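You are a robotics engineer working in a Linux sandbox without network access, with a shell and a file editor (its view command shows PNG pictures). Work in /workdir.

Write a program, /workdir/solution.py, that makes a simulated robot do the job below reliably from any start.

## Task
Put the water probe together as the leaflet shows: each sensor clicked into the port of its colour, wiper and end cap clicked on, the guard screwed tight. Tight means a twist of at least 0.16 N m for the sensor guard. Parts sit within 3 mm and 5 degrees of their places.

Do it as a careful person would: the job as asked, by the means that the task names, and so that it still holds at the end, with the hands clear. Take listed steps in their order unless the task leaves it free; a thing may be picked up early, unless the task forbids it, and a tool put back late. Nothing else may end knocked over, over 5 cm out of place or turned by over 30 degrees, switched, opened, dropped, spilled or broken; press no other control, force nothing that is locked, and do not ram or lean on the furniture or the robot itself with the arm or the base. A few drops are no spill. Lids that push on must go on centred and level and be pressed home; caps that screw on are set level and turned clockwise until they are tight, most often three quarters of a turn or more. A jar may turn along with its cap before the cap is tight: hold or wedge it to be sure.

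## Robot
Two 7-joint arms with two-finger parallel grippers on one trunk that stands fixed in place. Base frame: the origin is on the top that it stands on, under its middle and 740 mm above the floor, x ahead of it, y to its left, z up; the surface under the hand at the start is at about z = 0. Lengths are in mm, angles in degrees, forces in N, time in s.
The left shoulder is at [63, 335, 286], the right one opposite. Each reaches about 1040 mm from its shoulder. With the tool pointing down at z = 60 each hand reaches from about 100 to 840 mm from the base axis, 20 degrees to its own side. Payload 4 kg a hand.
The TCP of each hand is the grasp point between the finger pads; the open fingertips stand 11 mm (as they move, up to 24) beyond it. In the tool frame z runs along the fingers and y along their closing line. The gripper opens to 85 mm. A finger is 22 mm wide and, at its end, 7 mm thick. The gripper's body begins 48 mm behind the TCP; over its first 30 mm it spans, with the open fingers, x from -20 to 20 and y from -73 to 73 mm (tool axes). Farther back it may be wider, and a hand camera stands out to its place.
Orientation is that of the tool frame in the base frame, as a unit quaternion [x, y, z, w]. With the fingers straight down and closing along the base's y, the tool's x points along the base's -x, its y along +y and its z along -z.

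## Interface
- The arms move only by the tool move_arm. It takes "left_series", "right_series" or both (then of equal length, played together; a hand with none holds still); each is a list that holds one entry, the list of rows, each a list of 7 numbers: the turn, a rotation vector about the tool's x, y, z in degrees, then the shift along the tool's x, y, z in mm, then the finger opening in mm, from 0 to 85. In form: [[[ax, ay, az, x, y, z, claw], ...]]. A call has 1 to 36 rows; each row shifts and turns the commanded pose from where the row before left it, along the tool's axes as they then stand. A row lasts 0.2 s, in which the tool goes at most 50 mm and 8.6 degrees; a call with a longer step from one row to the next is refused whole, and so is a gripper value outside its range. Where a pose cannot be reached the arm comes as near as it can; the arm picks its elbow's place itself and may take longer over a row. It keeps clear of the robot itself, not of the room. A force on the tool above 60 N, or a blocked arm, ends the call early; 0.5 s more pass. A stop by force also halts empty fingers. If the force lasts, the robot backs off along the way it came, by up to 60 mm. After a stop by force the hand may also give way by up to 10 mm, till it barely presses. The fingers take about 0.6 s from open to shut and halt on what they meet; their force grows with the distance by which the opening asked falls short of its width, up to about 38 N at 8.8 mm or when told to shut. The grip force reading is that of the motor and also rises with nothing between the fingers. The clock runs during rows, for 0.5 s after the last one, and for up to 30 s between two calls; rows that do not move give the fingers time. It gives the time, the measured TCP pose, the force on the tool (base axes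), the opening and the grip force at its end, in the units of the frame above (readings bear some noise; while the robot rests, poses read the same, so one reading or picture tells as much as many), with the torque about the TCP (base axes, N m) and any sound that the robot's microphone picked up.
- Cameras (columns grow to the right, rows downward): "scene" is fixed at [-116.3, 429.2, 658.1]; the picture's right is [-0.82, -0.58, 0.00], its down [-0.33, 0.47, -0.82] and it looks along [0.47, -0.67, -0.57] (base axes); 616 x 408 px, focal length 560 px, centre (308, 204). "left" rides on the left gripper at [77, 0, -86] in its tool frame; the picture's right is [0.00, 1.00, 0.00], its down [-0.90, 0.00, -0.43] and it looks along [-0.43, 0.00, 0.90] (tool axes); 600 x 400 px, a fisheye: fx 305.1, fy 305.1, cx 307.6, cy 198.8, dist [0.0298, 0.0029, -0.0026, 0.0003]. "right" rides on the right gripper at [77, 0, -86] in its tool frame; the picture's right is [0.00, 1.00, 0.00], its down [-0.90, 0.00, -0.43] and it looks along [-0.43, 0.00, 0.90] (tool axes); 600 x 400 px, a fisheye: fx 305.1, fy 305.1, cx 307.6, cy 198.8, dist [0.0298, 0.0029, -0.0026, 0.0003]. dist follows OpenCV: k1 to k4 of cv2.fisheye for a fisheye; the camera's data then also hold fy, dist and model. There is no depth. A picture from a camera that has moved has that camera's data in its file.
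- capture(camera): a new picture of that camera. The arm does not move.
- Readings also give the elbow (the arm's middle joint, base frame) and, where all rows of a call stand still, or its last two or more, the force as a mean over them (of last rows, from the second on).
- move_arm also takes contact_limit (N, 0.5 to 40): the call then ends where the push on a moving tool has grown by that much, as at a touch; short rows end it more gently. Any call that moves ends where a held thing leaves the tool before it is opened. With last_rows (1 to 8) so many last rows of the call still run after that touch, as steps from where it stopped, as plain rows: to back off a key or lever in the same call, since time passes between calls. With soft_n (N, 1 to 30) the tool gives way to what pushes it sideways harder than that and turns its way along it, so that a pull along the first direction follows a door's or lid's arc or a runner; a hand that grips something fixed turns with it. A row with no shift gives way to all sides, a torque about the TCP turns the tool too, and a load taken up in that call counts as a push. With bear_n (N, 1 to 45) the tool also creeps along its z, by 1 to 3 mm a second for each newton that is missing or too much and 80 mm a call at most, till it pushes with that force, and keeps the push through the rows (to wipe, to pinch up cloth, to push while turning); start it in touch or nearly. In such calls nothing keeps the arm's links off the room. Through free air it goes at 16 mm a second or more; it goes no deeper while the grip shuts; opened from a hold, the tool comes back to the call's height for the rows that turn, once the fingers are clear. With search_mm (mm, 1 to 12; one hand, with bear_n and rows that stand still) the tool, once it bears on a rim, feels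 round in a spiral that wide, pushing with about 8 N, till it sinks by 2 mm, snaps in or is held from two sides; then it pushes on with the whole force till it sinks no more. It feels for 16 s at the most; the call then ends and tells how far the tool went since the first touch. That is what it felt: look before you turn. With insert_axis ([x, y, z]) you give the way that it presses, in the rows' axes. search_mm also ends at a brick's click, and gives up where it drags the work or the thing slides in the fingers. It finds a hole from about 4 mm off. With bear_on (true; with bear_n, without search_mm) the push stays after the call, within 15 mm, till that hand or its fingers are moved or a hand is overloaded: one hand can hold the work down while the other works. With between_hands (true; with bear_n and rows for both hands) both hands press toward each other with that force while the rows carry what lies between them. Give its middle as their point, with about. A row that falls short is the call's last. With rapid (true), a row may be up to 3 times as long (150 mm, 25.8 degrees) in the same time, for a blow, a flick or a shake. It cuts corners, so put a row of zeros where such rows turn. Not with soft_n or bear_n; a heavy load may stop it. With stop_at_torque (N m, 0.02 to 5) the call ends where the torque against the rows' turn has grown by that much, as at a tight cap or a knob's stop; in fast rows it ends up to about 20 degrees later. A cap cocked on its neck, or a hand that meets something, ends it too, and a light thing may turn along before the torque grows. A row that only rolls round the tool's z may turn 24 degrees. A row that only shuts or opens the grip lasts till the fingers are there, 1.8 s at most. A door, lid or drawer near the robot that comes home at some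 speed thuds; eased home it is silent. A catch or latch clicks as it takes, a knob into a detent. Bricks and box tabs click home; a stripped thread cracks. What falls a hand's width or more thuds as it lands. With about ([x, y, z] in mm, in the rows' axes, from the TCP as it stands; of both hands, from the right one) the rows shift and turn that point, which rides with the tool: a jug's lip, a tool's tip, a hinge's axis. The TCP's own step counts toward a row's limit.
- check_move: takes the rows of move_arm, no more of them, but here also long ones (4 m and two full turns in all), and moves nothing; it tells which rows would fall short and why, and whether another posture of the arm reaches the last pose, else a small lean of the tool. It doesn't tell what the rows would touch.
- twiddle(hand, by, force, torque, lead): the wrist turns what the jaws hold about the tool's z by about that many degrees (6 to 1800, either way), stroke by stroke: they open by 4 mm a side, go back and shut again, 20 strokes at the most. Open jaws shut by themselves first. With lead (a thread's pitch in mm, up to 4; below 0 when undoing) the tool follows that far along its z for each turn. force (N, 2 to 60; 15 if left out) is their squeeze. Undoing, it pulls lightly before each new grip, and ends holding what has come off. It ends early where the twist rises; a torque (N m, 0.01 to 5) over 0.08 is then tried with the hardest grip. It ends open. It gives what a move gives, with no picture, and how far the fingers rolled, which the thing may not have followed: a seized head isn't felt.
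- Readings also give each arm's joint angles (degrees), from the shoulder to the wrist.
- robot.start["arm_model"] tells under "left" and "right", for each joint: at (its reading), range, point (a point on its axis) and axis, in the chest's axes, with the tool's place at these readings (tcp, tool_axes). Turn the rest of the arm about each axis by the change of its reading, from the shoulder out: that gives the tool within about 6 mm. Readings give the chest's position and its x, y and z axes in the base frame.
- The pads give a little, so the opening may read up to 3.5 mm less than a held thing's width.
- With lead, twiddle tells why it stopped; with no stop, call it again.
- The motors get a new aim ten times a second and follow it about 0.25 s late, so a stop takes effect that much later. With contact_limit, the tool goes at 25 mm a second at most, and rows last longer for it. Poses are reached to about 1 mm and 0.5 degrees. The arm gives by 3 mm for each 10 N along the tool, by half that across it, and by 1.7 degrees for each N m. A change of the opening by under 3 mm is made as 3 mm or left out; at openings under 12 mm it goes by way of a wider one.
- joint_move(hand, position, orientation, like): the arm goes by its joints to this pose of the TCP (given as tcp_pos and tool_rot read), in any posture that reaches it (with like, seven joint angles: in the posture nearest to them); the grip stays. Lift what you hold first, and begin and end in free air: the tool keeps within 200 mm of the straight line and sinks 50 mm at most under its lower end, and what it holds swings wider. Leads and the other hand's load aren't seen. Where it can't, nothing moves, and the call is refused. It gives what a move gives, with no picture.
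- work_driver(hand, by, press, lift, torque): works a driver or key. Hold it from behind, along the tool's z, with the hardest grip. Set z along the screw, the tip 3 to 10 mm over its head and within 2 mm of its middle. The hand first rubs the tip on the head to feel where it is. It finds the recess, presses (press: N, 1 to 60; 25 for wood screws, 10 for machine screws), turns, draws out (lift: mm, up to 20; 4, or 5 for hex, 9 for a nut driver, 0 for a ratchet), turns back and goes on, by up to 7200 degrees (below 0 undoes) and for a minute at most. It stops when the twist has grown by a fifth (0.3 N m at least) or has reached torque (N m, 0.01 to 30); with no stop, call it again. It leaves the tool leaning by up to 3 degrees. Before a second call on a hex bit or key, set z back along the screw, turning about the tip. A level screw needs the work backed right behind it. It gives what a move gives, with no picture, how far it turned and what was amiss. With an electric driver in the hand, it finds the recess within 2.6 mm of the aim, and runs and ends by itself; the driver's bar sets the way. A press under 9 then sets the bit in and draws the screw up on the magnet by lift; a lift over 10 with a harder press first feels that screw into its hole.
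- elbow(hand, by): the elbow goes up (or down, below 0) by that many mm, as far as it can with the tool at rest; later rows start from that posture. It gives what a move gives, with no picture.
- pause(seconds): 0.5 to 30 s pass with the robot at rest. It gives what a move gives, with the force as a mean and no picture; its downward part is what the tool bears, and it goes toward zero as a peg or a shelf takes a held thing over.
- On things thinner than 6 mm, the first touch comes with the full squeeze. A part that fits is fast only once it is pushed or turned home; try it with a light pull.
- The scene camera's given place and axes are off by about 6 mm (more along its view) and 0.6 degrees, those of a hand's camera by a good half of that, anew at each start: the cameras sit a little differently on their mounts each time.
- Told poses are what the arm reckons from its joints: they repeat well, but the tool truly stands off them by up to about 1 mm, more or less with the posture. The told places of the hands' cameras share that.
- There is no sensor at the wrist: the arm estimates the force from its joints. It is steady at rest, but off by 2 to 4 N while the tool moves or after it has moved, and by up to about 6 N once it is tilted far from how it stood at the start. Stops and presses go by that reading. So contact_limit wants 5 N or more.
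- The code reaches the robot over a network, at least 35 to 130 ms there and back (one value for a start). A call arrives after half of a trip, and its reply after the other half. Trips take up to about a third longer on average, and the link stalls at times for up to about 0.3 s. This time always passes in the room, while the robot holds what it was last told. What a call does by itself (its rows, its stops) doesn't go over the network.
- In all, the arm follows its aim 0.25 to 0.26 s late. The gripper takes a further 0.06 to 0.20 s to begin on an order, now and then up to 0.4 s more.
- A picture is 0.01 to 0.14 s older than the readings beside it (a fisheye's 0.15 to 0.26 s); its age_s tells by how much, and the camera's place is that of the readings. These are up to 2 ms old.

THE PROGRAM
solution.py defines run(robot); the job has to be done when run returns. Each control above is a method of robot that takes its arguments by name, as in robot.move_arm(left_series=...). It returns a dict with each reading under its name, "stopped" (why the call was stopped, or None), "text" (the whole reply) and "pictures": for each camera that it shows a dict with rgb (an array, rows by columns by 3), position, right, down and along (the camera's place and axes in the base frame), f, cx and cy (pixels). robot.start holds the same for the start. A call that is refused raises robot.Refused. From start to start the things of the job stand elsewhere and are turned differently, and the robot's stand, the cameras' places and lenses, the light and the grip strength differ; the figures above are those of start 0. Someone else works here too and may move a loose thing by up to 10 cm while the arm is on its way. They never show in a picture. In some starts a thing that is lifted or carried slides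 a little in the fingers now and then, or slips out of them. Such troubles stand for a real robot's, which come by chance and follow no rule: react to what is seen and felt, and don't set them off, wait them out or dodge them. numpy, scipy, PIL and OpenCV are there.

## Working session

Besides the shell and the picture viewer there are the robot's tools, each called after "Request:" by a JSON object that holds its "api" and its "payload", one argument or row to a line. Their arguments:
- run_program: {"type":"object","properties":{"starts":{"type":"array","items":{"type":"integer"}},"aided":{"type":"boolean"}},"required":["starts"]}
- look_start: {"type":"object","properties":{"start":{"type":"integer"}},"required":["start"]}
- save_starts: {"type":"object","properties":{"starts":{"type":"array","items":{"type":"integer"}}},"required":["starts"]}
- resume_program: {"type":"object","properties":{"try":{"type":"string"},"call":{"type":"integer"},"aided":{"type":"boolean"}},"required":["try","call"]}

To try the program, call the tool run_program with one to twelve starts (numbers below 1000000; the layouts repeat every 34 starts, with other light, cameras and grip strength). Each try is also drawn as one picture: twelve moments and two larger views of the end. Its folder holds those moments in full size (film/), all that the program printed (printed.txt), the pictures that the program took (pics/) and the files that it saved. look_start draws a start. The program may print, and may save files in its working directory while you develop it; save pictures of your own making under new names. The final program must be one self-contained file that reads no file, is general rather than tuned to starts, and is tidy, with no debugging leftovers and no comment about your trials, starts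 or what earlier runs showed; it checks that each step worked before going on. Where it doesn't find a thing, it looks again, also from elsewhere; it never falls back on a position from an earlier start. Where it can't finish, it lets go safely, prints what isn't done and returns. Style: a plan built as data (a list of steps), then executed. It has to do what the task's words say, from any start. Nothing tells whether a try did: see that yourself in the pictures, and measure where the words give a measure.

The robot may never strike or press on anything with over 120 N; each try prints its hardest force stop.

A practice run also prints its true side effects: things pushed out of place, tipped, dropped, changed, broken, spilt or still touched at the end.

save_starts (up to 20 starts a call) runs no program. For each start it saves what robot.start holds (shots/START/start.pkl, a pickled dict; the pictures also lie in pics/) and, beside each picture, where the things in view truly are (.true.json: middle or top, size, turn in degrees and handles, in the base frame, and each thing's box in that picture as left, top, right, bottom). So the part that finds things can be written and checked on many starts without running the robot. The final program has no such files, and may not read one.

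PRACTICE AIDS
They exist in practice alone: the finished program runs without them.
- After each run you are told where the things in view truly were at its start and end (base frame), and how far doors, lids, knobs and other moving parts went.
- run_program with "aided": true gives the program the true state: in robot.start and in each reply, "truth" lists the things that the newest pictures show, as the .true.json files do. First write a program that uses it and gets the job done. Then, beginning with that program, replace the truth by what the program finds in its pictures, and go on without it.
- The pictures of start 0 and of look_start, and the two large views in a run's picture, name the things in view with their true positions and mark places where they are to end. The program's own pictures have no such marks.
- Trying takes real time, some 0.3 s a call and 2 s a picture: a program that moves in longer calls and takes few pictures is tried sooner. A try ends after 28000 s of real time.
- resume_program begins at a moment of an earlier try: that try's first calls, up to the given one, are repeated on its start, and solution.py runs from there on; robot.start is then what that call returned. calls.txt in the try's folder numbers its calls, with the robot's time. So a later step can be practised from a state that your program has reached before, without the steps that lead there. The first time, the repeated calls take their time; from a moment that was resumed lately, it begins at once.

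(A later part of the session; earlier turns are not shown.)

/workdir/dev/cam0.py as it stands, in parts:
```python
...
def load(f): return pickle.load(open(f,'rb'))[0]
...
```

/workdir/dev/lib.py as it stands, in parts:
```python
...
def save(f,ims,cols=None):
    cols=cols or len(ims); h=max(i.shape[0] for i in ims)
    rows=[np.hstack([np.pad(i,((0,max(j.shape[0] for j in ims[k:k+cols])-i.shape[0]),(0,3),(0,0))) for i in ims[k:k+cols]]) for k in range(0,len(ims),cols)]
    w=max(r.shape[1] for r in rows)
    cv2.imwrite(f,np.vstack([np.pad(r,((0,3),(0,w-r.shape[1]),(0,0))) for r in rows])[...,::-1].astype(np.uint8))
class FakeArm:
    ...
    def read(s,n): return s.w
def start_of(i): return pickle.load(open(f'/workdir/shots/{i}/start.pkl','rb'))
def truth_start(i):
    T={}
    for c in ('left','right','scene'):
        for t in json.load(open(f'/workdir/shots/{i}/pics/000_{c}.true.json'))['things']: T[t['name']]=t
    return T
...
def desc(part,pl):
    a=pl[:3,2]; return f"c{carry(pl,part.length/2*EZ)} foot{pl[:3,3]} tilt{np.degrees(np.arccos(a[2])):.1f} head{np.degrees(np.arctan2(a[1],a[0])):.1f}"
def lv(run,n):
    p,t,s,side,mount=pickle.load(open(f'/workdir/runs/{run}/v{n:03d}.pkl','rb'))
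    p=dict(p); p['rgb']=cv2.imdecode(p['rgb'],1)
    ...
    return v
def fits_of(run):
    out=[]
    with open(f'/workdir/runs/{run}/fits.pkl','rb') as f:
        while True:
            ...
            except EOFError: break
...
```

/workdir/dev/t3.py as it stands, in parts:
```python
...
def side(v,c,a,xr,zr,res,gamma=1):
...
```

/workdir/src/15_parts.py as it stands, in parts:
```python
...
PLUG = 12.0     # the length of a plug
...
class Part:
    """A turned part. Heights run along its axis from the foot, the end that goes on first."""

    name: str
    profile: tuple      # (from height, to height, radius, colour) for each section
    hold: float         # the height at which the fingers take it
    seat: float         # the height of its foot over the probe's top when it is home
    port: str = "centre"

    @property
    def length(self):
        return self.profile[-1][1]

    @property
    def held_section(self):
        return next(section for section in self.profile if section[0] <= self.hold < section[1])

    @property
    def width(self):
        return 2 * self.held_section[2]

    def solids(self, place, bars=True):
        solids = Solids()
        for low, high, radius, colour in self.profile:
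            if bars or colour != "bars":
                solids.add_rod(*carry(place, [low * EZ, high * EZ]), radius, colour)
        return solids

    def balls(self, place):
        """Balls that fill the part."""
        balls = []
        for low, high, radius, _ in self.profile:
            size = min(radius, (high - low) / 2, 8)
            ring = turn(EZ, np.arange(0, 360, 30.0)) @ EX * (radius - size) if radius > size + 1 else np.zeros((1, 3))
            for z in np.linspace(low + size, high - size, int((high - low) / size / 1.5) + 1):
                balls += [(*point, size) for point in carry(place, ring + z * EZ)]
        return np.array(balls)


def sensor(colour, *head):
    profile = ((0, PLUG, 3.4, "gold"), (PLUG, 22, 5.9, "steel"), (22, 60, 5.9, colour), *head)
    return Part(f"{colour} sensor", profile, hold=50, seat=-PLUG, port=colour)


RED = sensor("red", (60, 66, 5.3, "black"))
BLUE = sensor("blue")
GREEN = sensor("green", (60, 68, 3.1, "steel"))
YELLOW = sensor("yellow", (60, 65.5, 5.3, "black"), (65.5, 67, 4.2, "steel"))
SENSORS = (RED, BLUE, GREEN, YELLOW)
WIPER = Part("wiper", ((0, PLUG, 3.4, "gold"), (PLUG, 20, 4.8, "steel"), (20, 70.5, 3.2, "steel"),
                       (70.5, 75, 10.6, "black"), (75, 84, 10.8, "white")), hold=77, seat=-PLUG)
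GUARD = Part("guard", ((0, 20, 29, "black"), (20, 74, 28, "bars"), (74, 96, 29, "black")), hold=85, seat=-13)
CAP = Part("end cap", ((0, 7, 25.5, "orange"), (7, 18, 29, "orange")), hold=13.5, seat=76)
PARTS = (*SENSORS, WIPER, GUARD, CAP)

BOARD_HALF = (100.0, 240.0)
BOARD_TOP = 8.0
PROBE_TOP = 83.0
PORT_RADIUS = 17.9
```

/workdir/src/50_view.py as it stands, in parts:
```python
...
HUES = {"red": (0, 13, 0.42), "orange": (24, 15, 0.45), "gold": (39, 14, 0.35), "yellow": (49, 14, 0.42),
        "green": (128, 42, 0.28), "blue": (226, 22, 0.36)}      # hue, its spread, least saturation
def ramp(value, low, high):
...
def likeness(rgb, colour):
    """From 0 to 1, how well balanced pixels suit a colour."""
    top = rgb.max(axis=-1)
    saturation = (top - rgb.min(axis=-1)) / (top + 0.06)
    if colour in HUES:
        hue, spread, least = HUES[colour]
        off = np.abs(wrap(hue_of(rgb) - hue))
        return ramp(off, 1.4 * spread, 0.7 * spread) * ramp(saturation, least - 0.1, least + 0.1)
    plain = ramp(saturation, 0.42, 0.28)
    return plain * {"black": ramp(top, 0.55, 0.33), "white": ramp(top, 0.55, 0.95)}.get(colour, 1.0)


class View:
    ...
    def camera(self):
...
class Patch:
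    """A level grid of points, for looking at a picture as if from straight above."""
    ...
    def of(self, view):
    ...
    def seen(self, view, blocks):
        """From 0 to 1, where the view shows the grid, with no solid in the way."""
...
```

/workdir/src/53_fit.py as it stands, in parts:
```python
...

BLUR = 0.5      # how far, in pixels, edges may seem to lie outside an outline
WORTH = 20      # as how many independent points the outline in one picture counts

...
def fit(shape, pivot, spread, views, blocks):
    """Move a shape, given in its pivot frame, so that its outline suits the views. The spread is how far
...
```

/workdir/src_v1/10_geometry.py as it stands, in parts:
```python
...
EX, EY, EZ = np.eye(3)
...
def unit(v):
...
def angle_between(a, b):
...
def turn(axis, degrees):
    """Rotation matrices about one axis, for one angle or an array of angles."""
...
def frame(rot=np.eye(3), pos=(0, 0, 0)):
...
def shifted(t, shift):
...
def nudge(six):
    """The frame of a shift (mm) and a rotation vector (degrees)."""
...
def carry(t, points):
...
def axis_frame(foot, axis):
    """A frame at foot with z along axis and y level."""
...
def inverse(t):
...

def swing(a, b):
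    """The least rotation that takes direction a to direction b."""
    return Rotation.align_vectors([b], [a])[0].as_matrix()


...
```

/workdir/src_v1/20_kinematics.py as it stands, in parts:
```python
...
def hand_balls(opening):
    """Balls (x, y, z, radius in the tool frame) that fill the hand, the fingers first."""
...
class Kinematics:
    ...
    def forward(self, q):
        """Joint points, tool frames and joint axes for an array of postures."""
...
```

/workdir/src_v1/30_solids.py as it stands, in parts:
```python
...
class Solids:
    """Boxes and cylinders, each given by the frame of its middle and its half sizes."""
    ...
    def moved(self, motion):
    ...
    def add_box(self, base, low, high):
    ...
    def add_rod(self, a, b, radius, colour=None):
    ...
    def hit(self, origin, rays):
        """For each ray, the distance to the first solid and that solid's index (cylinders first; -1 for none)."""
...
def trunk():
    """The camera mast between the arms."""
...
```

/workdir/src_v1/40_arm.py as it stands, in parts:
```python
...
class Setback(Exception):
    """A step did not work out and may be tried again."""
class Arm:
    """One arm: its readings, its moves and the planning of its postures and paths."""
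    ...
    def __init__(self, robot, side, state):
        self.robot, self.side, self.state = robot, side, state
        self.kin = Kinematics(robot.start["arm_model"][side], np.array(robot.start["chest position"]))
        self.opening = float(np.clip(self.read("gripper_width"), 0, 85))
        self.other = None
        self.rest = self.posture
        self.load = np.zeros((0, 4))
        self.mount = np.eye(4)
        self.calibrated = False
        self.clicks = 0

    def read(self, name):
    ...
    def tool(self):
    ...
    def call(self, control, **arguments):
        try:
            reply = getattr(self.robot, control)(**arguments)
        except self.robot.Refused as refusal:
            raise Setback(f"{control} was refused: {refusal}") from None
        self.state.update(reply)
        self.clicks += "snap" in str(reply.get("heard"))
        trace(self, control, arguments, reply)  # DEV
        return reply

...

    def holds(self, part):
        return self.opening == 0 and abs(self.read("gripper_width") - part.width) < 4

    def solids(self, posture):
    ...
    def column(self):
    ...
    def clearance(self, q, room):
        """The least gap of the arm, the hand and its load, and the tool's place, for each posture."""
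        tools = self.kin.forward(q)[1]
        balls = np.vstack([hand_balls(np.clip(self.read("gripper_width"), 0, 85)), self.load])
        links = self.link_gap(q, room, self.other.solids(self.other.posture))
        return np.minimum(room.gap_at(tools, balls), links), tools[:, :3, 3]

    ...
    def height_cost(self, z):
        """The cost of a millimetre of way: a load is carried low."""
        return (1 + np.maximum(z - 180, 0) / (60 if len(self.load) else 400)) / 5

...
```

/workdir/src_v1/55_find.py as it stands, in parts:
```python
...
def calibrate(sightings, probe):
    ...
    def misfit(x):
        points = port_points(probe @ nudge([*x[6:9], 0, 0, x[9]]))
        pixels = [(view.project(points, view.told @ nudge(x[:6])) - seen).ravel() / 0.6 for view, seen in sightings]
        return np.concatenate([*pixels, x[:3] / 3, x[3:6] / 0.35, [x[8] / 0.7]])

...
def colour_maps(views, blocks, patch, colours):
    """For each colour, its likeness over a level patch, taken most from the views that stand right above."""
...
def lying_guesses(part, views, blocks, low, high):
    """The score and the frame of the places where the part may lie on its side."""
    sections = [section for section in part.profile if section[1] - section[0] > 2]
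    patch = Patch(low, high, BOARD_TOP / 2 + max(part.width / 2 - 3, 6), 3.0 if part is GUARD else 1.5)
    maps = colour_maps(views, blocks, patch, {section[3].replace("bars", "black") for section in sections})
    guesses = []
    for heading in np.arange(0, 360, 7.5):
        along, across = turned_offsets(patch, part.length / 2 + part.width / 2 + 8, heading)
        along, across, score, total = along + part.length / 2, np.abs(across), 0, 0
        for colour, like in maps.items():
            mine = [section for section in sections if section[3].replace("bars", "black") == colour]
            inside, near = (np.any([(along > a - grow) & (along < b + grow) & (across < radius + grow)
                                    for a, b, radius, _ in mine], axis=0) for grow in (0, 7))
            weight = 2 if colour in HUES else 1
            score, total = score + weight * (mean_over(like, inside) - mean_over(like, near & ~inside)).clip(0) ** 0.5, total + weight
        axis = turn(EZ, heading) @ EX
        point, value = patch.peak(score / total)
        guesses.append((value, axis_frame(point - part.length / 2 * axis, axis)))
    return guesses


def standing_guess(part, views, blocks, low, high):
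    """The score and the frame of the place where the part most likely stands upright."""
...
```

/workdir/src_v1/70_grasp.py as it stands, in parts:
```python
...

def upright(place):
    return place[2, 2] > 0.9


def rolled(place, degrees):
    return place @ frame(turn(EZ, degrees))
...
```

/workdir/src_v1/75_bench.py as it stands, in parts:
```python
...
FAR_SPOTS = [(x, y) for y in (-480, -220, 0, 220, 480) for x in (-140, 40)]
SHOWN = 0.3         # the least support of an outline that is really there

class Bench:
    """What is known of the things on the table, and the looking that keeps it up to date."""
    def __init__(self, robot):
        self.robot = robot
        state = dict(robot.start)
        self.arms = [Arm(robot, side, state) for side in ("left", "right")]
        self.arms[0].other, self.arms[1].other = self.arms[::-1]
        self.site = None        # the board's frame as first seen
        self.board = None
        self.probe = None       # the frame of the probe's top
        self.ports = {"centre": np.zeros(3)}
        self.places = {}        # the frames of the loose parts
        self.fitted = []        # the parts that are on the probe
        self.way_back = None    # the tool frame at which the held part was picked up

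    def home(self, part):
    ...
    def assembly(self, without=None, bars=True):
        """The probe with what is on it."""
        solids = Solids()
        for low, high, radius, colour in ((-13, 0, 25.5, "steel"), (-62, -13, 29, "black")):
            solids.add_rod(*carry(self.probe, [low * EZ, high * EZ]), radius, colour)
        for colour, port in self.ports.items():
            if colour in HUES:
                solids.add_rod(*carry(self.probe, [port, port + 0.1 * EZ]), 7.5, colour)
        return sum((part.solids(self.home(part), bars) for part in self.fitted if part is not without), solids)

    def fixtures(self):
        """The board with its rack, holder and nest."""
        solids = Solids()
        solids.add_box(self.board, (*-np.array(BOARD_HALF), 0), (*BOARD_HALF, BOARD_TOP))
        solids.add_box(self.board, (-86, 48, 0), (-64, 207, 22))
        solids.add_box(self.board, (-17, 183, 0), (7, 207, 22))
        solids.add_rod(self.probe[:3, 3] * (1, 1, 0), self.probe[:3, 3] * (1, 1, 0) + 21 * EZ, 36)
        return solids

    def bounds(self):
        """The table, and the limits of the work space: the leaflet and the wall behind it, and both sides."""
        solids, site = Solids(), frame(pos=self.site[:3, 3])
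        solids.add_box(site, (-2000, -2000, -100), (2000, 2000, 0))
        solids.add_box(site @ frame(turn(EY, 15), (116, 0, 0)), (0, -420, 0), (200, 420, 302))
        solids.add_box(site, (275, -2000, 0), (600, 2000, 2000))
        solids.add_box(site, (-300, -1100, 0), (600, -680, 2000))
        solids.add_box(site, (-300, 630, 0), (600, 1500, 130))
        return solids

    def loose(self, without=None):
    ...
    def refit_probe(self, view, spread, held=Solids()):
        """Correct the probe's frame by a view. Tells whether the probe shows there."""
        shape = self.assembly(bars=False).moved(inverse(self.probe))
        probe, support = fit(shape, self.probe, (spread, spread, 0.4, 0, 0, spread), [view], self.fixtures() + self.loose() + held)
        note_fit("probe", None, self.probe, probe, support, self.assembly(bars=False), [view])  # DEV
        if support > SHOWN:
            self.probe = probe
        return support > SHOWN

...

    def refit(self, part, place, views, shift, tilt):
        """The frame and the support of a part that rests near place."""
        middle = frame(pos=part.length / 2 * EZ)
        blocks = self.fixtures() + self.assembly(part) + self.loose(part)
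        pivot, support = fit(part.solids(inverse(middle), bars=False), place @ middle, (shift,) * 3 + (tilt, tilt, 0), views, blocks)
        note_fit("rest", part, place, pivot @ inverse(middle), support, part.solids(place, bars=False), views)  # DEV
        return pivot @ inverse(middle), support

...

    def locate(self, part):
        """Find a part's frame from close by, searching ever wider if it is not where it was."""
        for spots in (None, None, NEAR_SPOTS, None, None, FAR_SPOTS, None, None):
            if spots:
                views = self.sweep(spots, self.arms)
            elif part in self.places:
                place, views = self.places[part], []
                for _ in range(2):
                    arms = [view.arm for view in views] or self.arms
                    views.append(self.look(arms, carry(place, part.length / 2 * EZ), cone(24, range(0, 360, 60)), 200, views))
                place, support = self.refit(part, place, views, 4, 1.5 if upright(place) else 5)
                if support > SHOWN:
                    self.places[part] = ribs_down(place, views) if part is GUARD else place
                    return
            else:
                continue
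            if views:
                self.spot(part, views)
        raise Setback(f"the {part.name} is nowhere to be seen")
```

View /workdir/pics/a.png

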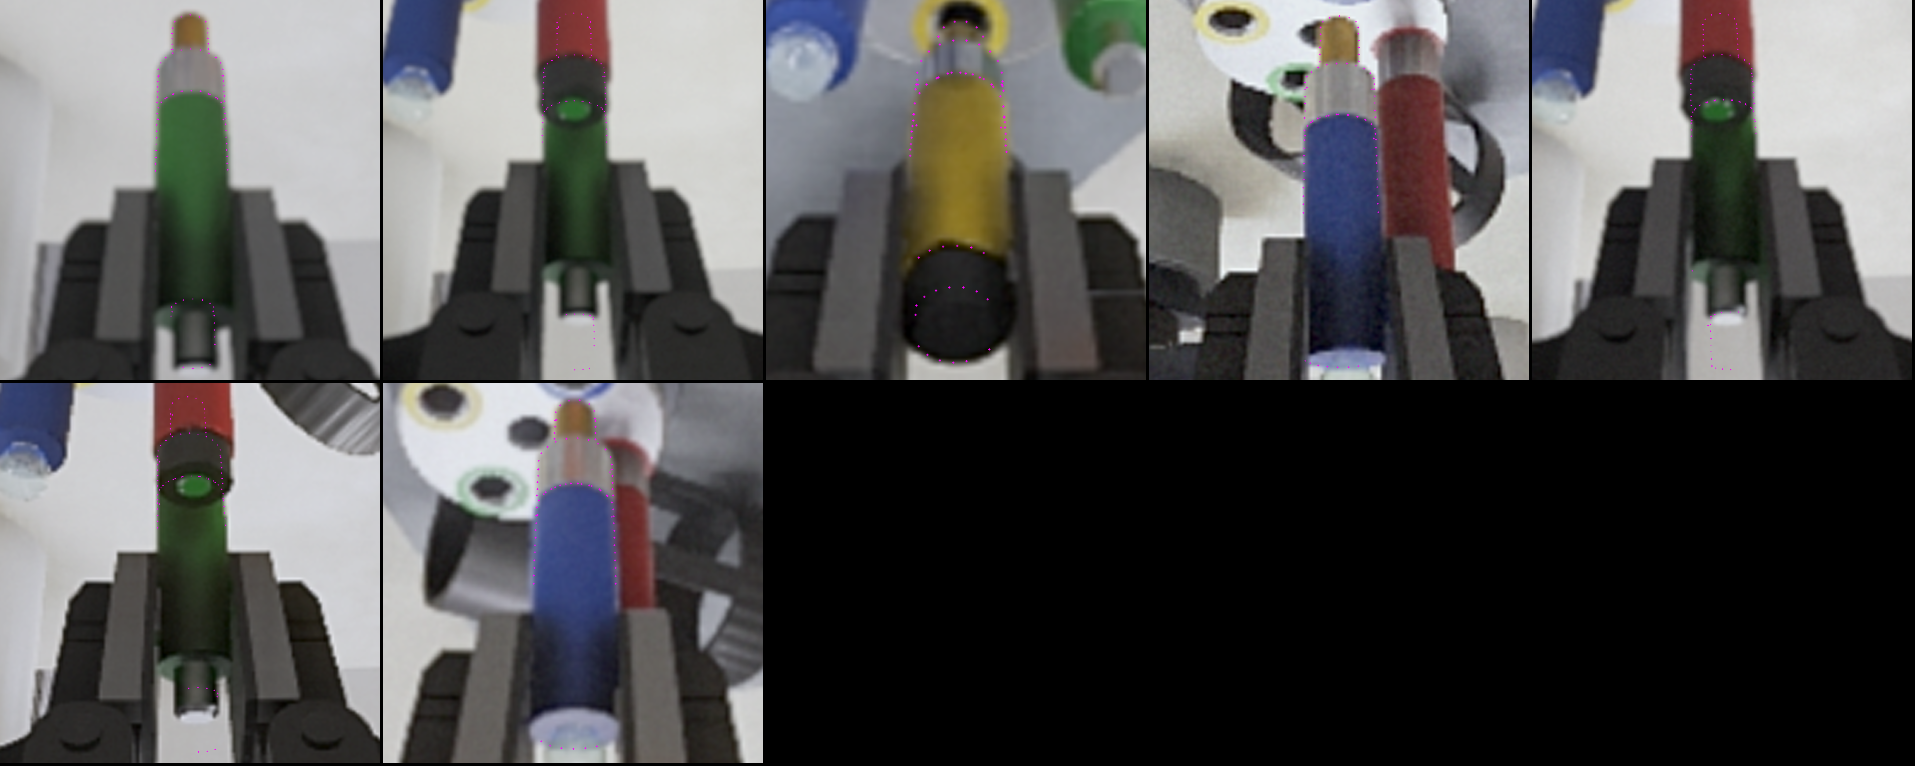

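```bash
cd /workdir; python - <<'E'
def sub(f,a,b):
    s=open(f).read(); assert a in s,(f,a); open(f,'w').write(s.replace(a,b))
sub('src/53_fit.py','BLUR = 0.5 ','BLUR = 0.7 ')
sub('src/53_fit.py','WORTH = 20 ','WORTH = 12 ')
sub('src/50_view.py','''    plain = ramp(saturation, 0.42, 0.28)
''','''    plain = ramp(saturation, 0.42, 0.28) if colour != "any" else np.ones_like(top)
''')
E
cat > dev/e2.py <<'E'
exec(open('dev/lib.py').read())
import glob,os,re
np.set_printoptions(precision=2)
M=pickle.load(open('dev/mounts.pkl','rb'))
P={p.name:p for p in PARTS}
items=[]
PORTS=dict(red=(1,-1),blue=(1,1),green=(-1,-1),yellow=(-1,1))
for run in sorted(glob.glob('runs/02[67]_*')):
    r=os.path.basename(run)
    if not os.path.exists(run+'/fits.pkl'): continue
    cnt={}; F=fits_of(r)
    for n,f in F.items():
        if f[1]=='probe':
            key=len(f[7][0]); cnt[key]=cnt.get(key,0)+1
            if cnt[key]>3: continue
            v=lv(r,f[6][0]); v.arm.mount=M[(r,v.side)]@nudge([0,0,0,.094,-.094,0])
            T=v.truth.get('probe body')
            if not T: continue
            pr=frame(turn(EZ,T['yaw']+90.),(*T['centre'][:2],83.2))
            cyl=list(zip(*f[7]))[6:]; rest=Solids(cylinders=[c for c,_ in cyl],colours=[c for _,c in cyl]).moved(pr@inverse(f[3]))
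            held=Solids()
            if F[n-1][1]=='held' and F[n-1][6]==f[6]: held=P[F[n-1][2]].solids(F[n-2][4])
            items.append((r,f[6][0],v,pr,rest,held,key))
print(len(items))
def model(holes,body,ring):
    s=Solids()
    s.add_rod(-.1*EZ,0*EZ,25.2,'white'); s.add_rod(-13*EZ,-.1*EZ,25.2,'black')
    if body: s.add_rod(-62*EZ,-13*EZ,29,'black')
    for c,o in PORTS.items():
        o=np.array([*o,0])*17.9/2**.5
        s.add_rod(o,o+.1*EZ,7.5,ring or c)
        if holes: s.add_rod(o,o+.2*EZ,4.2,'black')
    if holes: s.add_rod(0*EZ,.2*EZ,4.2,'black')
    return s
rng=np.random.default_rng(0)
for holes,body,ring,parts in ((0,1,'any',0),(1,1,'any',0),(1,1,None,0),(1,1,'any',1)):
    E=[];W=[]
    for r,k,v,pr,rest,held,key in items:
        sh=model(holes,body,ring); bl=held
        if parts: sh=sh+rest.moved(inverse(pr))
        else: bl=bl+rest
        d=rng.normal(size=2)*1.2
        q,s=fit(sh,shifted(pr,(*d,0)),(2,2,0,0,0,2),[v],bl)
        u=unit((v.camera[:3,3]-pr[:3,3])*(1,1,0)); e=q[:3,3]-pr[:3,3]
        E.append([e@u,e@np.cross(EZ,u),np.degrees((inverse(pr)@q)[1,0]),s,key,len(held.cylinders)])
        if not len(held.cylinders): W.append((fit(sh,shifted(pr,(*unit(d)*20,0)),(2,2,0,0,0,2),[v],bl)[1],s))
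    E=np.array(E); print(holes,body,ring,parts,'wrong/right',np.percentile(np.array(W)[:,0],(50,90,100)),np.percentile(np.array(W)[:,1],(0,10,50)))
    for name,m in (('<4',E[:,4]<21),('4+',(E[:,4]>=21)&(E[:,4]<28)),('guard',E[:,4]>=28)):
      for h in (0,1):
        e=E[m&((E[:,5]>0)==h),:4]; print('   ',name,h,len(e),'mean',e.mean(0),'std',e.std(0),'max',np.abs(e).max(0)[:3],'min s',e[:,3].min().round(2))
E
python dev/e2.py
```

```text
130
0 1 any 0 wrong/right [0.21 0.25 0.31] [0.4  0.48 0.55]
    <4 0 38 mean [ 0.34  0.04 -0.05  0.55] std [0.92 0.71 0.13 0.04] max [2.8  1.99 0.29] min s 0.45
    <4 1 70 mean [ 0.17 -0.08 -0.06  0.55] std [0.86 0.66 0.27 0.05] max [2.58 1.94 0.9 ] min s 0.42
    4+ 0 7 mean [ 0.83 -0.64 -0.24  0.52] std [0.85 0.48 0.12 0.04] max [2.15 1.34 0.34] min s 0.44
    4+ 1 6 mean [0.86 0.   0.06 0.21] std [2.17 0.61 0.47 0.22] max [4.26 0.96 1.05] min s 0.0
    guard 0 3 mean [-0.27 -0.27  0.    0.47] std [0.88 0.5  0.   0.05] max [1.47 0.64 0.  ] min s 0.4
    guard 1 6 mean [-2.66 -0.66  0.    0.35] std [3.51 0.71 0.   0.17] max [7.7  1.97 0.  ] min s 0.0
1 1 any 0 wrong/right [0.16 0.25 0.28] [0.4  0.5  0.59]
    <4 0 38 mean [ 0.4   0.04 -0.04  0.61] std [0.95 0.71 0.13 0.05] max [2.9  1.89 0.33] min s 0.51
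    <4 1 70 mean [ 0.33 -0.09 -0.02  0.59] std [0.92 0.66 0.25 0.06] max [2.58 1.95 0.81] min s 0.45
    4+ 0 7 mean [ 0.81 -0.61 -0.25  0.51] std [0.92 0.53 0.14 0.04] max [2.25 1.33 0.41] min s 0.44
    4+ 1 6 mean [1.22 0.1  0.32 0.2 ] std [2.58 1.19 0.34 0.21] max [5.09 2.09 0.86] min s 0.0
    guard 0 3 mean [-0.31 -0.27  0.    0.47] std [1.03 0.43 0.   0.05] max [1.73 0.59 0.  ] min s 0.4
    guard 1 6 mean [-3.7   0.27  0.    0.33] std [3.61 1.08 0.   0.18] max [7.79 2.62 0.  ] min s 0.0
1 1 None 0 wrong/right [0.11 0.16 0.64] [0.32 0.45 0.52]
    <4 0 38 mean [ 0.45  0.03 -0.04  0.52] std [0.94 0.7  0.17 0.04] max [2.84 1.94 0.45] min s 0.43
    <4 1 70 mean [ 0.32 -0.08 -0.04  0.51] std [0.89 0.65 0.26 0.06] max [2.57 1.9  0.77] min s 0.37
    4+ 0 7 mean [ 0.89 -0.62 -0.19  0.43] std [0.91 0.43 0.27 0.05] max [2.28 1.15 0.66] min s 0.32
    4+ 1 6 mean [ 1.3   0.69 -0.24  0.14] std [2.22 0.64 0.61 0.16] max [5.27 1.56 1.39] min s 0.0
    guard 0 3 mean [-0.43 -0.3   0.    0.47] std [1.06 0.44 0.   0.05] max [1.92 0.63 0.  ] min s 0.4
    guard 1 6 mean [-2.19  0.23  0.    0.29] std [3.6  1.09 0.   0.21] max [7.47 2.34 0.  ] min s 0.0
1 1 any 1 wrong/right [0.14 0.21 0.36] [0.46 0.49 0.57]
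    <4 0 38 mean [ 0.28  0.03 -0.04  0.59] std [0.92 0.67 0.19 0.05] max [2.36 1.77 0.39] min s 0.5
    <4 1 70 mean [ 0.24 -0.08 -0.03  0.57] std [0.89 0.63 0.29 0.06] max [2.6  1.79 0.94] min s 0.43
    4+ 0 7 mean [-0.03 -0.53 -0.3   0.49] std [0.8  0.44 0.15 0.02] max [1.43 0.98 0.51] min s 0.46
    4+ 1 6 mean [-0.19 -0.21 -0.23  0.31] std [1.53 0.67 0.48 0.15] max [2.75 1.68 1.15] min s 0.0
    guard 0 3 mean [-0.09  0.05 -0.23  0.51] std [0.73 0.57 0.17 0.02] max [1.13 0.85 0.47] min s 0.49
    guard 1 6 mean [ 0.13 -0.42 -0.3   0.39] std [0.85 0.74 0.99 0.06] max [1.15 1.53 1.68] min s 0.33
```

```bash
cd /workdir; python - <<'E'
def sub(f,a,b):
    s=open(f).read(); assert a in s,(f,a); open(f,'w').write(s.replace(a,b))
f='src/15_parts.py'
sub(f,'''    def solids(self, place''','''    @property
    def plug(self):
        """How deep it sinks into a socket."""
        return PLUG * (self.profile[0][3] == "gold")

    def solids(self, place''')
sub(f,'''        return np.array(balls)

''','''        return np.array(balls)

    def resting(self, place, ground):
        """The frame near place at which the part rests on the ground."""
        def heights(points):
            eye = place[:3, 3] + 1e5 * EZ
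            return eye[2] - ground.hit(eye, unit(points - eye))[0]

        middle = carry(place, self.length / 2 * EZ)
        if upright(place):
            return frame(pos=(*middle[:2], heights(middle[None])[0] - self.plug))
        belly = np.vstack([radius * turn(EZ, np.arange(-32, 33, 8.0)) @ EX + (z - self.length / 2) * EZ
                           for low, high, radius, _ in self.profile for z in np.linspace(low, high, 12)])
        pitches = np.arange(-14, 14.1, 0.5)
        rots = axis_frame(middle, place[:3, 2])[:3, :3] @ turn(EY, pitches)
        points = belly @ rots.transpose(0, 2, 1) + middle
        lifts = (heights(points) - points[..., 2]).max(axis=1)
        best = np.argmin(lifts + 0.12 * np.abs(pitches))
        return frame(rots[best], middle + lifts[best] * EZ - self.length / 2 * rots[best][:, 2])

''')
sub(f,'PROBE_TOP = 83.0','PROBE_TOP = 83.2')
sub('src/70_grasp.py','''def upright(place):
    return place[2, 2] > 0.9


''','')
sub('src/10_geometry.py','''def swing(''','''def upright(place):
    return place[2, 2] > 0.9


def swing(''')
sub('src/55_find.py','[x[8] / 0.7]','[x[8] / 0.1]')
sub('src/55_find.py','''        guesses.append((value, axis_frame(point - part.length / 2 * axis, axis)))
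    return guesses
''','''        guesses.append((value, axis_frame(point - part.length / 2 * axis, axis)))
    scores = np.array([score for score, _ in guesses])
    scores[scores < ndimage.maximum_filter1d(scores, 5, mode="wrap")] = 0
    return [guesses[i] for i in np.argsort(-scores)[:4]]
''')
sub('src/55_find.py','"""The score and the frame of the places where the part may lie on its side."""','"""The score and the frame of the likeliest places where the part lies on its side."""')
f='src/40_arm.py'
sub(f,'''        self.load = np.zeros((0, 4))
        self.mount = np.eye(4)
        self.calibrated = False
        self.clicks = 0
''','''        self.part = None        # what the fingers hold
        self.held = None        # its frame in the tool's
        self.mount = np.eye(4)  # how the camera sits off its told place
        self.calibrated = False
''')
sub(f,'''        self.clicks += "snap" in str(reply.get("heard"))
''','''        self.state["clicked"] |= "snap" in str(reply.get("heard"))
''')
sub(f,'''    def holds(self, part):
        return self.opening == 0 and abs(self.read("gripper_width") - part.width) < 4
''','''    def check_hold(self):
        if abs(self.read("gripper_width") - self.part.width) > 4:
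            raise Setback(f"the {self.part.name} is not in the fingers")

    def aligned(self, goal):
        """The tool frame, turned the least, that brings the held part's foot and axis to those of goal."""
        rot = swing((self.tool @ self.held)[:3, 2], goal[:3, 2]) @ self.tool[:3, :3]
        return frame(rot, goal[:3, 3] - rot @ self.held[:3, 3])

    def above(self, goal):
        """How far the held part's foot is above that of goal."""
        return (self.tool @ self.held)[2, 3] - goal[2, 3]
''')
sub(f,'''        balls = np.vstack([hand_balls(np.clip(self.read("gripper_width"), 0, 85)), self.load])
''','''        balls = hand_balls(np.clip(self.read("gripper_width"), 0, 85))
        if self.part:
            balls = np.vstack([balls, self.part.balls(self.held)])
''')
sub(f,'60 if len(self.load) else 400','60 if self.part else 400')
f='src/75_bench.py'
sub(f,'SHOWN = 0.3 ','SHOWN = 0.37')
sub(f,'''        state = dict(robot.start)
        self.arms = [Arm(robot, side, state) for side''','''        self.state = dict(robot.start, clicked=False)
        self.arms = [Arm(robot, side, self.state) for side''')
sub(f,'''        self.way_back = None    # the tool frame at which the held part was picked up
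''','''        self.origin = None      # the frame at which the held part was picked up
''')
sub(f,'''        for low, high, radius, colour in ((-13, 0, 25.5, "steel"), (-62, -13, 29, "black")):
            solids.add_rod(*carry(self.probe, [low * EZ, high * EZ]), radius, colour)
        for colour, port in self.ports.items():
            if colour in HUES:
                solids.add_rod(*carry(self.probe, [port, port + 0.1 * EZ]), 7.5, colour)
''','''        for low, high, radius, colour in ((-0.1, 0, 25.2, "white"), (-13, -0.1, 25.2, "black"), (-62, -13, 29, "black")):
            solids.add_rod(*carry(self.probe, [low * EZ, high * EZ]), radius, colour)
        for name, port in self.ports.items():
            solids.add_rod(*carry(self.probe, [port, port + 0.2 * EZ]), 4.2, "black")
            if name != "centre":
                solids.add_rod(*carry(self.probe, [port, port + 0.1 * EZ]), 7.5, "any")
''')
sub(f,'''        """The board with its rack, holder and nest."""
        solids = Solids()
''','''        """The table, and the board with its rack, holder and nest."""
        solids = Solids()
        solids.add_box(frame(), (-2000, -2000, -100), (2000, 2000, 0))
''')
sub(f,'"""The table, and the limits of the work space','"""The limits of the work space')
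sub(f,'''        solids.add_box(site, (-2000, -2000, -100), (2000, 2000, 0))
''','')
sub(f,'(spread, spread, 0.4, 0, 0, spread)','(spread, spread, 0, 0, 0, spread)')
s=open(f).read()
a=s.index('    def refit(self'); 
s=s[:a]+'''    def refit(self, part, place, views, spread):
        """The frame and the support of a part near place, for a spread about its middle."""
        middle = frame(pos=part.length / 2 * EZ)
        blocks = self.fixtures() + self.assembly(part) + self.loose(part)
        pivot, support = fit(part.solids(inverse(middle), bars=False), place @ middle, spread, views, blocks)
        note_fit("rest", part, place, pivot @ inverse(middle), support, part.solids(place, bars=False), views)  # DEV
        return pivot @ inverse(middle), support

    def refit_resting(self, part, place, views, shift):
        """The same for a part that stands or lies on the board or the table."""
        if upright(place):
            return self.refit(part, part.resting(place, self.fixtures()), views, (shift, shift, 0.2, 0.3, 0.3, 0))
        if len(views) > 1:
            place, _ = self.refit(part, part.resting(place, self.fixtures()), views, (2, shift, shift, shift, 3, 0))
        return self.refit(part, part.resting(place, self.fixtures()), views, (0.2, shift, shift, shift, 0.3, 0))

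    def spot(self, part, views):
        """Search the views for a part, and note or forget its place."""
        self.places.pop(part, None)
        eyes = np.array([view.camera[:2, 3] for view in views])
        low = np.maximum(eyes.min(axis=0) - 280, (-60, self.site[1, 3] - 620))
        high = np.minimum(eyes.max(axis=0) + 280, self.site[:2, 3] + (260, 620))
        blocks = trunk() + self.arms[0].column() + self.arms[1].column() + self.assembly() + self.bounds()

        def best_of(guesses):
            fits = [(None, 0.0)]
            for place in (place for score, place in guesses if score > 0.25):
                nearest = sorted(views, key=lambda view: np.linalg.norm(view.camera[:3, 3] - place[:3, 3]))[:4]
                fits.append(self.refit_resting(part, place, nearest, 5))
            return max(fits, key=lambda result: result[1])

        fits = [best_of([standing_guess(part, views, blocks, low, high)])]
        if fits[0][1] < SHOWN + 0.08 and part is not CAP:
            fits.append(best_of(lying_guesses(part, views, blocks, low, high)))
            if part is GUARD and fits[1][1] > 0:
                fits.append(best_of([(1, fits[1][0] @ frame(pos=along * EZ)) for along in (-20, 20)]))
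        place, support = max(fits, key=lambda result: result[1])
        if support > SHOWN - 0.07:
            self.places[part] = place

'''+s[s.index('    def locate(self'):]
s=s.replace("self.refit(part, place, views, 4, 1.5 if upright(place) else 5)","self.refit_resting(part, place, views, 4)")
open(f,'w').write(s)
E
cat > dev/bench0.py <<'E'
exec(open('/workdir/dev/lib.py').read())
import os,re,time
def log(*a): 
    if VERBOSE: print(*a)
VERBOSE=False
def note_fit(kind,part,before,after,support,shape,views):
    FITS.append((kind,part,after,support))
FITS=[]
class FR:
    class Refused(Exception): pass
    def __init__(s,i): s.start=start_of(i)
PORTS=dict(red=(1,-1),blue=(1,1),green=(-1,-1),yellow=(-1,1))
def make_bench(i,parked=True):
    b=Bench(FR(i)); T=truth_start(i); p=np.array(T['probe body']['centre'])*(1,1,0)
    b.site=b.board=frame(pos=p+(15,0,0)); b.probe=frame(pos=p+PROBE_TOP*EZ)
    b.ports.update({c:np.array([*o,0])*PORT_RADIUS/2**.5 for c,o in PORTS.items()})
    return b,T
def set_posture(arm,q):
    t=arm.kin.forward(q[None])[1][0]
    arm.state[arm.side+'_joint angles']=q; arm.state[arm.side+'_tcp_pos']=t[:3,3]; arm.state[arm.side+'_tool_rot']=Rotation.from_matrix(t[:3,:3]).as_quat()
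def tname(part): return 'sensor guard' if part is GUARD else part.name
E
cat > dev/e3.py <<'E'
exec(open('dev/bench0.py').read())
M=pickle.load(open('dev/mounts.pkl','rb'))
for run in sys.argv[1:]:
    r=os.path.basename(run); L=open(run+'/log.txt').read()
    if 'calibration 5' not in L: continue
    i=int(r.split('start')[1]); b,T=make_bench(i%34)
    nv=max(int(x) for x in re.findall(r'view (\d+)',L.split('STEP click')[0]))
    views=[lv(r,n) for n in range(3,nv+1)]
    for v in views:
        T.update(v.truth)
        v.arm.mount=M[(r,v.side)]@nudge([0,0,0,.094,-.094,0]); v.arm.calibrated=True
    t0=time.process_time(); out=[]
    for part in PARTS[::-1]:
        FITS.clear(); b.spot(part,views); pl=b.places.get(part); t=T[tname(part)]
        if pl is None: out.append(f'{part.name} MISSING'); continue
        good=[f[3] for f in FITS if np.allclose(f[2],pl)][0]
        bad=[f[3] for f in FITS if np.linalg.norm(carry(f[2],part.length/2*EZ)-t['centre'])>9]
        out.append(f"{part.name[:3]} {good:.2f}/{max(bad+[0]):.2f} {carry(pl,part.length/2*EZ)-t['centre']}"+(f" t{angle_between(pl[:3,2],EZ):.0f}/{t['tilt']}" if part in (WIPER,GUARD) else ''))
    print(r[4:],f'{time.process_time()-t0:.0f}s',' | '.join(out),flush=True)
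E
python dev/e3.py runs/026_start1 runs/027_start{0,2,3,4,5} > /tmp/a.txt & python dev/e3.py runs/027_start{7,8,9,10,11,12} > /tmp/b.txt; wait; cat /tmp/a.txt /tmp/b.txt
```

```text
start1 45s end 0.57/0.00 [ 1.1 -1.1 -0. ] | gua 0.56/0.27 [-0.5 -2.5 -0.9] t88/89 | wip 0.45/0.25 [ 0.8  0.5 -0.4] t85/84 | yel 0.42/0.20 [-2.3  0.2 -0.6] | gre 0.53/0.00 [-0.4 -0.3  0. ] | blu 0.47/0.00 [-1.8 -1.9  0.1] | red 0.52/0.00 [-1.   0.  -0.1]
start0 35s end 0.57/0.00 [ 0.2 -0.5 -0. ] | gua 0.55/0.33 [0.2 0.6 0.1] t90/90 | wip 0.46/0.24 [-0.2  1.5 -0.2] t84/84 | yel 0.49/0.00 [-0.1  1.4 -0.3] | gre 0.52/0.00 [-0.   1.   0.1] | blu 0.55/0.00 [0.1 1.4 0.1] | red 0.54/0.00 [-0.5  0.6 -0. ]
start2 35s end 0.56/0.00 [ 1.1 -1.9 -0.1] | gua 0.54/0.29 [-0.1 -1.8  0.2] t90/90 | wip 0.48/0.22 [ 0.5 -0.2 -0.2] t84/84 | yel 0.53/0.00 [ 0.3  0.5 -0.5] | gre 0.55/0.00 [ 0.6 -1.1  0. ] | blu 0.51/0.00 [ 0.8  0.5 -0.1] | red 0.56/0.00 [ 0.2  0.1 -0.1]
start3 45s end 0.63/0.00 [ 0.1 -0.5 -0.1] | gua 0.57/0.29 [-1.4 -1.8  0.1] t90/90 | wip 0.40/0.19 [-1.3 -0.5  0.4] t78/77 | yel 0.57/0.00 [-1.4  0.3 -0.4] | gre 0.45/0.22 [-1.3 -0.2  0. ] | blu 0.55/0.00 [-1.4  0.5  0. ] | red 0.65/0.00 [-1.1  0.   0. ]
start4 38s end 0.61/0.00 [-0.2 -0.2  0. ] | gua 0.59/0.35 [-1.1  0.1 -1. ] t96/83 | wip 0.40/0.18 [1.2 1.  0.2] t92/92 | yel 0.57/0.00 [-0.1  1.5 -0.5] | gre 0.54/0.00 [-1.1 -0.4  0. ] | blu 0.51/0.00 [ 0.   2.1 -0.1] | red 0.51/0.00 [-0.2  1.  -0.1]
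start5 39s end 0.62/0.00 [-0.7 -0.  -0. ] | guard MISSING | wip 0.49/0.19 [ 1.   1.2 -0.3] t84/84 | yel 0.54/0.00 [-0.8  2.3 -0.5] | gre 0.46/0.00 [-0.8  0.3  0. ] | blu 0.54/0.00 [0.  1.6 0.1] | red 0.59/0.00 [-0.4  1.3 -0. ]
start7 39s end 0.59/0.00 [-0.3 -1.1 -0.1] | gua 0.45/0.24 [-1.5 -0.6 -0. ] t90/90 | wip 0.45/0.20 [ 0.6  1.  -0.2] t85/84 | yel 0.57/0.00 [-0.6  1.8 -0.5] | gre 0.56/0.00 [ 0.8 -0.1  0.1] | blu 0.73/0.00 [-0.4  1.   0. ] | red 0.55/0.00 [-0.1  0.1 -0. ]
start8 36s end 0.56/0.00 [ 0.9 -1.6 -0. ] | guard MISSING | wip 0.44/0.21 [ 0.1 -0.2 -0.2] t85/84 | yel 0.46/0.00 [-1.2  0.4 -0.5] | gre 0.52/0.00 [-1.  -1.1  0.1] | blu 0.45/0.00 [-0.9  2.2 -0. ] | red 0.52/0.00 [-0.5 -0.3 -0. ]
start9 37s end 0.65/0.00 [ 1.1 -0.3 -0. ] | gua 0.49/0.20 [ 0.6 -1.8 -0. ] t90/90 | wip 0.40/0.20 [ 0.6 -0.9  0.2] t92/92 | yel 0.54/0.00 [ 0.6  0.2 -0.4] | gre 0.57/0.00 [0.8 0.9 0. ] | blu 0.59/0.00 [0.8 0.6 0. ] | red 0.45/0.00 [ 0.4  0.1 -0. ]
start10 36s end 0.56/0.00 [ 0.2 -1.  -0.1] | gua 0.59/0.33 [-0.9 -1.3 -0.8] t84/83 | wip 0.50/0.17 [ 0.  -0.3  0.4] t78/78 | yel 0.54/0.00 [-1.1  0.2 -0.5] | gre 0.50/0.00 [ 0.1 -0.5  0.1] | blu 0.55/0.00 [-1.1  1.  -0. ] | red 0.61/0.00 [-0.6 -0.3 -0.1]
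start11 37s end 0.68/0.00 [-0.5 -1.1 -0.1] | gua 0.55/0.27 [-0.5 -1.1  0.2] t90/90 | wip 0.53/0.22 [-0.9 -0.9 -0.3] t84/84 | yel 0.54/0.00 [-0.9  0.9 -0.5] | gre 0.54/0.00 [-0.4  0.   0.2] | blu 0.62/0.00 [-0.7  0.8  0.1] | red 0.62/0.00 [-1.   0.3  0.1]
start12 47s end 0.65/0.00 [ 1.3 -0.7 -0. ] | gua 0.47/0.28 [-0.8 -1.3 -0.7] t91/90 | wip 0.40/0.18 [-0.4  0.9  0.3] t91/92 | yel 0.54/0.00 [ 0.5  1.4 -0.4] | green sensor MISSING | blu 0.56/0.00 [0.6 1.9 0. ] | red 0.59/0.00 [ 0.4  1.  -0. ]
```

```bash
cd /workdir; cat > dev/e4.py <<'E'
exec(open('dev/bench0.py').read())
M=pickle.load(open('dev/mounts.pkl','rb')); ims=[]
for r,part in (('027_start5',GUARD),('027_start8',GUARD),('027_start12',GREEN)):
    L=open(f'runs/{r}/log.txt').read()
    i=int(r.split('start')[1]); b,T=make_bench(i%34)
    nv=max(int(x) for x in re.findall(r'view (\d+)',L.split('STEP click')[0]))
    views=[lv(r,n) for n in range(3,nv+1)]
    for v in views:
        T.update(v.truth); v.arm.mount=M[(r,v.side)]@nudge([0,0,0,.094,-.094,0]); v.arm.calibrated=True
    FITS.clear(); b.spot(part,views); t=T[tname(part)]; print(r,t)
    for f in FITS: print('  ',desc(part,f[2]),round(f[3],2))
    c=np.array(t['centre']); blocks=trunk()+b.arms[0].column()+b.arms[1].column()+b.assembly()+b.bounds()
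    p=Patch(c-150,c+150,30,1.0); col='black' if part is GUARD else 'green'
    ims.append(np.repeat((colour_maps(views,blocks,p,[col])[col]*255)[...,None],3,2))
    for v in sorted(views,key=lambda v:np.linalg.norm(v.camera[:3,3]-c))[:5]: ims.append(np.clip(p.of(v)**.7*190,0,255)*(.5+.5*p.seen(v,blocks))[...,None])
save('pics/a.png',ims,6)
E
python dev/e4.py
```

```text
027_start5 {'name': 'sensor guard', 'centre': [212.0, 88.0, 37.0], 'size': [58.0, 58.0, 96.0], 'yaw': 121.0, 'tilt': 90, 'foot_top_z': [8.0, 66.0]}
   c[214.4  50.2  56. ] foot[214.6  50.3   8. ] tilt0.2 head-148.2 0.2
   c[215.4  55.4  37.2] foot[263.3  55.1  34.4] tilt86.7 head179.5 0.15
   c[212.5  60.3  37.1] foot[260.5  60.1  37.2] tilt90.2 head179.8 0.14
   c[222.7  59.6  33.9] foot[258.5  91.5  30.1] tilt85.5 head-138.3 0.17
   c[222.   61.8  37. ] foot[257.   94.7  37. ] tilt89.9 head-136.9 0.16
   c[217.2  60.9  34.9] foot[177.1  34.6  35.3] tilt90.4 head33.3 0.11
   c[217.8  61.4  37. ] foot[177.9  34.6  36.9] tilt90.0 head34.0 0.12
   c[216.6  55.   36.3] foot[168.6  55.1  38.3] tilt92.4 head-0.1 0.16
   c[215.5  56.1  37. ] foot[167.5  57.   37.1] tilt90.1 head-1.1 0.15
   c[230.6  72.9  38.5] foot[262.7 108.6  39.6] tilt91.3 head-132.1 0.12
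   c[229.9  72.9  37.3] foot[262.2 108.3  37.6] tilt90.4 head-132.4 0.13
   c[207.1  52.1  38. ] foot[241.3  85.7  40.7] tilt93.2 head-135.5 0.18
   c[208.4  52.3  37.1] foot[242.4  86.2  37.3] tilt90.3 head-135.2 0.16
027_start8 {'name': 'sensor guard', 'centre': [254.0, 151.0, 37.0], 'size': [58.0, 58.0, 96.0], 'yaw': -120.0, 'tilt': 90, 'foot_top_z': [5.0, 69.0]}
   c[278.3 148.6  37.1] foot[275.7 196.4  40.1] tilt93.5 head-86.8 0.11
   c[274.3 149.4  40.6] foot[272.3 197.2  36.7] tilt85.3 head-87.6 0.12
   c[234.4 163.9  39.3] foot[205.3 127.2  28.7] tilt77.3 head51.6 0.13
   c[235.3 158.   43.3] foot[205.7 120.8  36.5] tilt81.8 head51.5 0.13
   c[237.3 168.7  39.9] foot[274.4 197.8  49. ] tilt100.9 head-142.0 0.12
   c[237.2 170.7  44.3] foot[276.3 197.6  51.6] tilt98.8 head-145.4 0.12
   c[287.3 149.7  37.9] foot[290.2 102.   41.9] tilt94.9 head93.4 0.12
   c[288.2 149.3  41.7] foot[291.3 101.6  46.7] tilt96.0 head93.7 0.12
   c[224.6 140.1  36.8] foot[200.3  98.8  34.1] tilt86.8 head59.4 0.19
   c[225.2 139.9  37.3] foot[201.4  98.2  36.5] tilt89.1 head60.3 0.15
   c[257.4 183.2  49.4] foot[233.6 143.2  37.9] tilt76.1 head59.3 0.16
   c[263.6 180.   46.3] foot[241.4 138.5  36.6] tilt78.4 head61.9 0.17
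027_start12 {'name': 'green sensor', 'centre': [212.0, 25.0, 44.0], 'size': [12.0, 12.0, 68.0], 'yaw': -90.0, 'tilt': 0, 'foot_top_z': [10.0, 78.0]}
   c[212.4  25.3  44. ] foot[212.4  25.3  10. ] tilt0.0 head0.0 0.0
   c[208.   19.3  29.6] foot[224.4  49.2  29. ] tilt89.0 head-118.7 0.18
   c[207.6  19.5  27.9] foot[224.2  49.1  27.9] tilt90.0 head-119.4 0.18
   c[237.2  63.3  13.1] foot[212.5  40.   13.7] tilt90.9 head43.4 0.17
   c[238.3  62.3  13.9] foot[212.5  40.1  14.2] tilt90.5 head40.6 0.17
   c[232.4  67.4  16.7] foot[215.1  39.1  24.1] tilt102.6 head58.6 0.15
   c[232.9  67.2  14.3] foot[214.5  39.4  21.1] tilt101.6 head56.6 0.15
   c[ 311.6 -202.4   22. ] foot[ 338.6 -221.1   13.3] tilt75.2 head145.2 0.08
   c[ 311.3 -204.7   21.5] foot[ 339.5 -220.5   11.2] tilt72.3 head150.8 0.07
```

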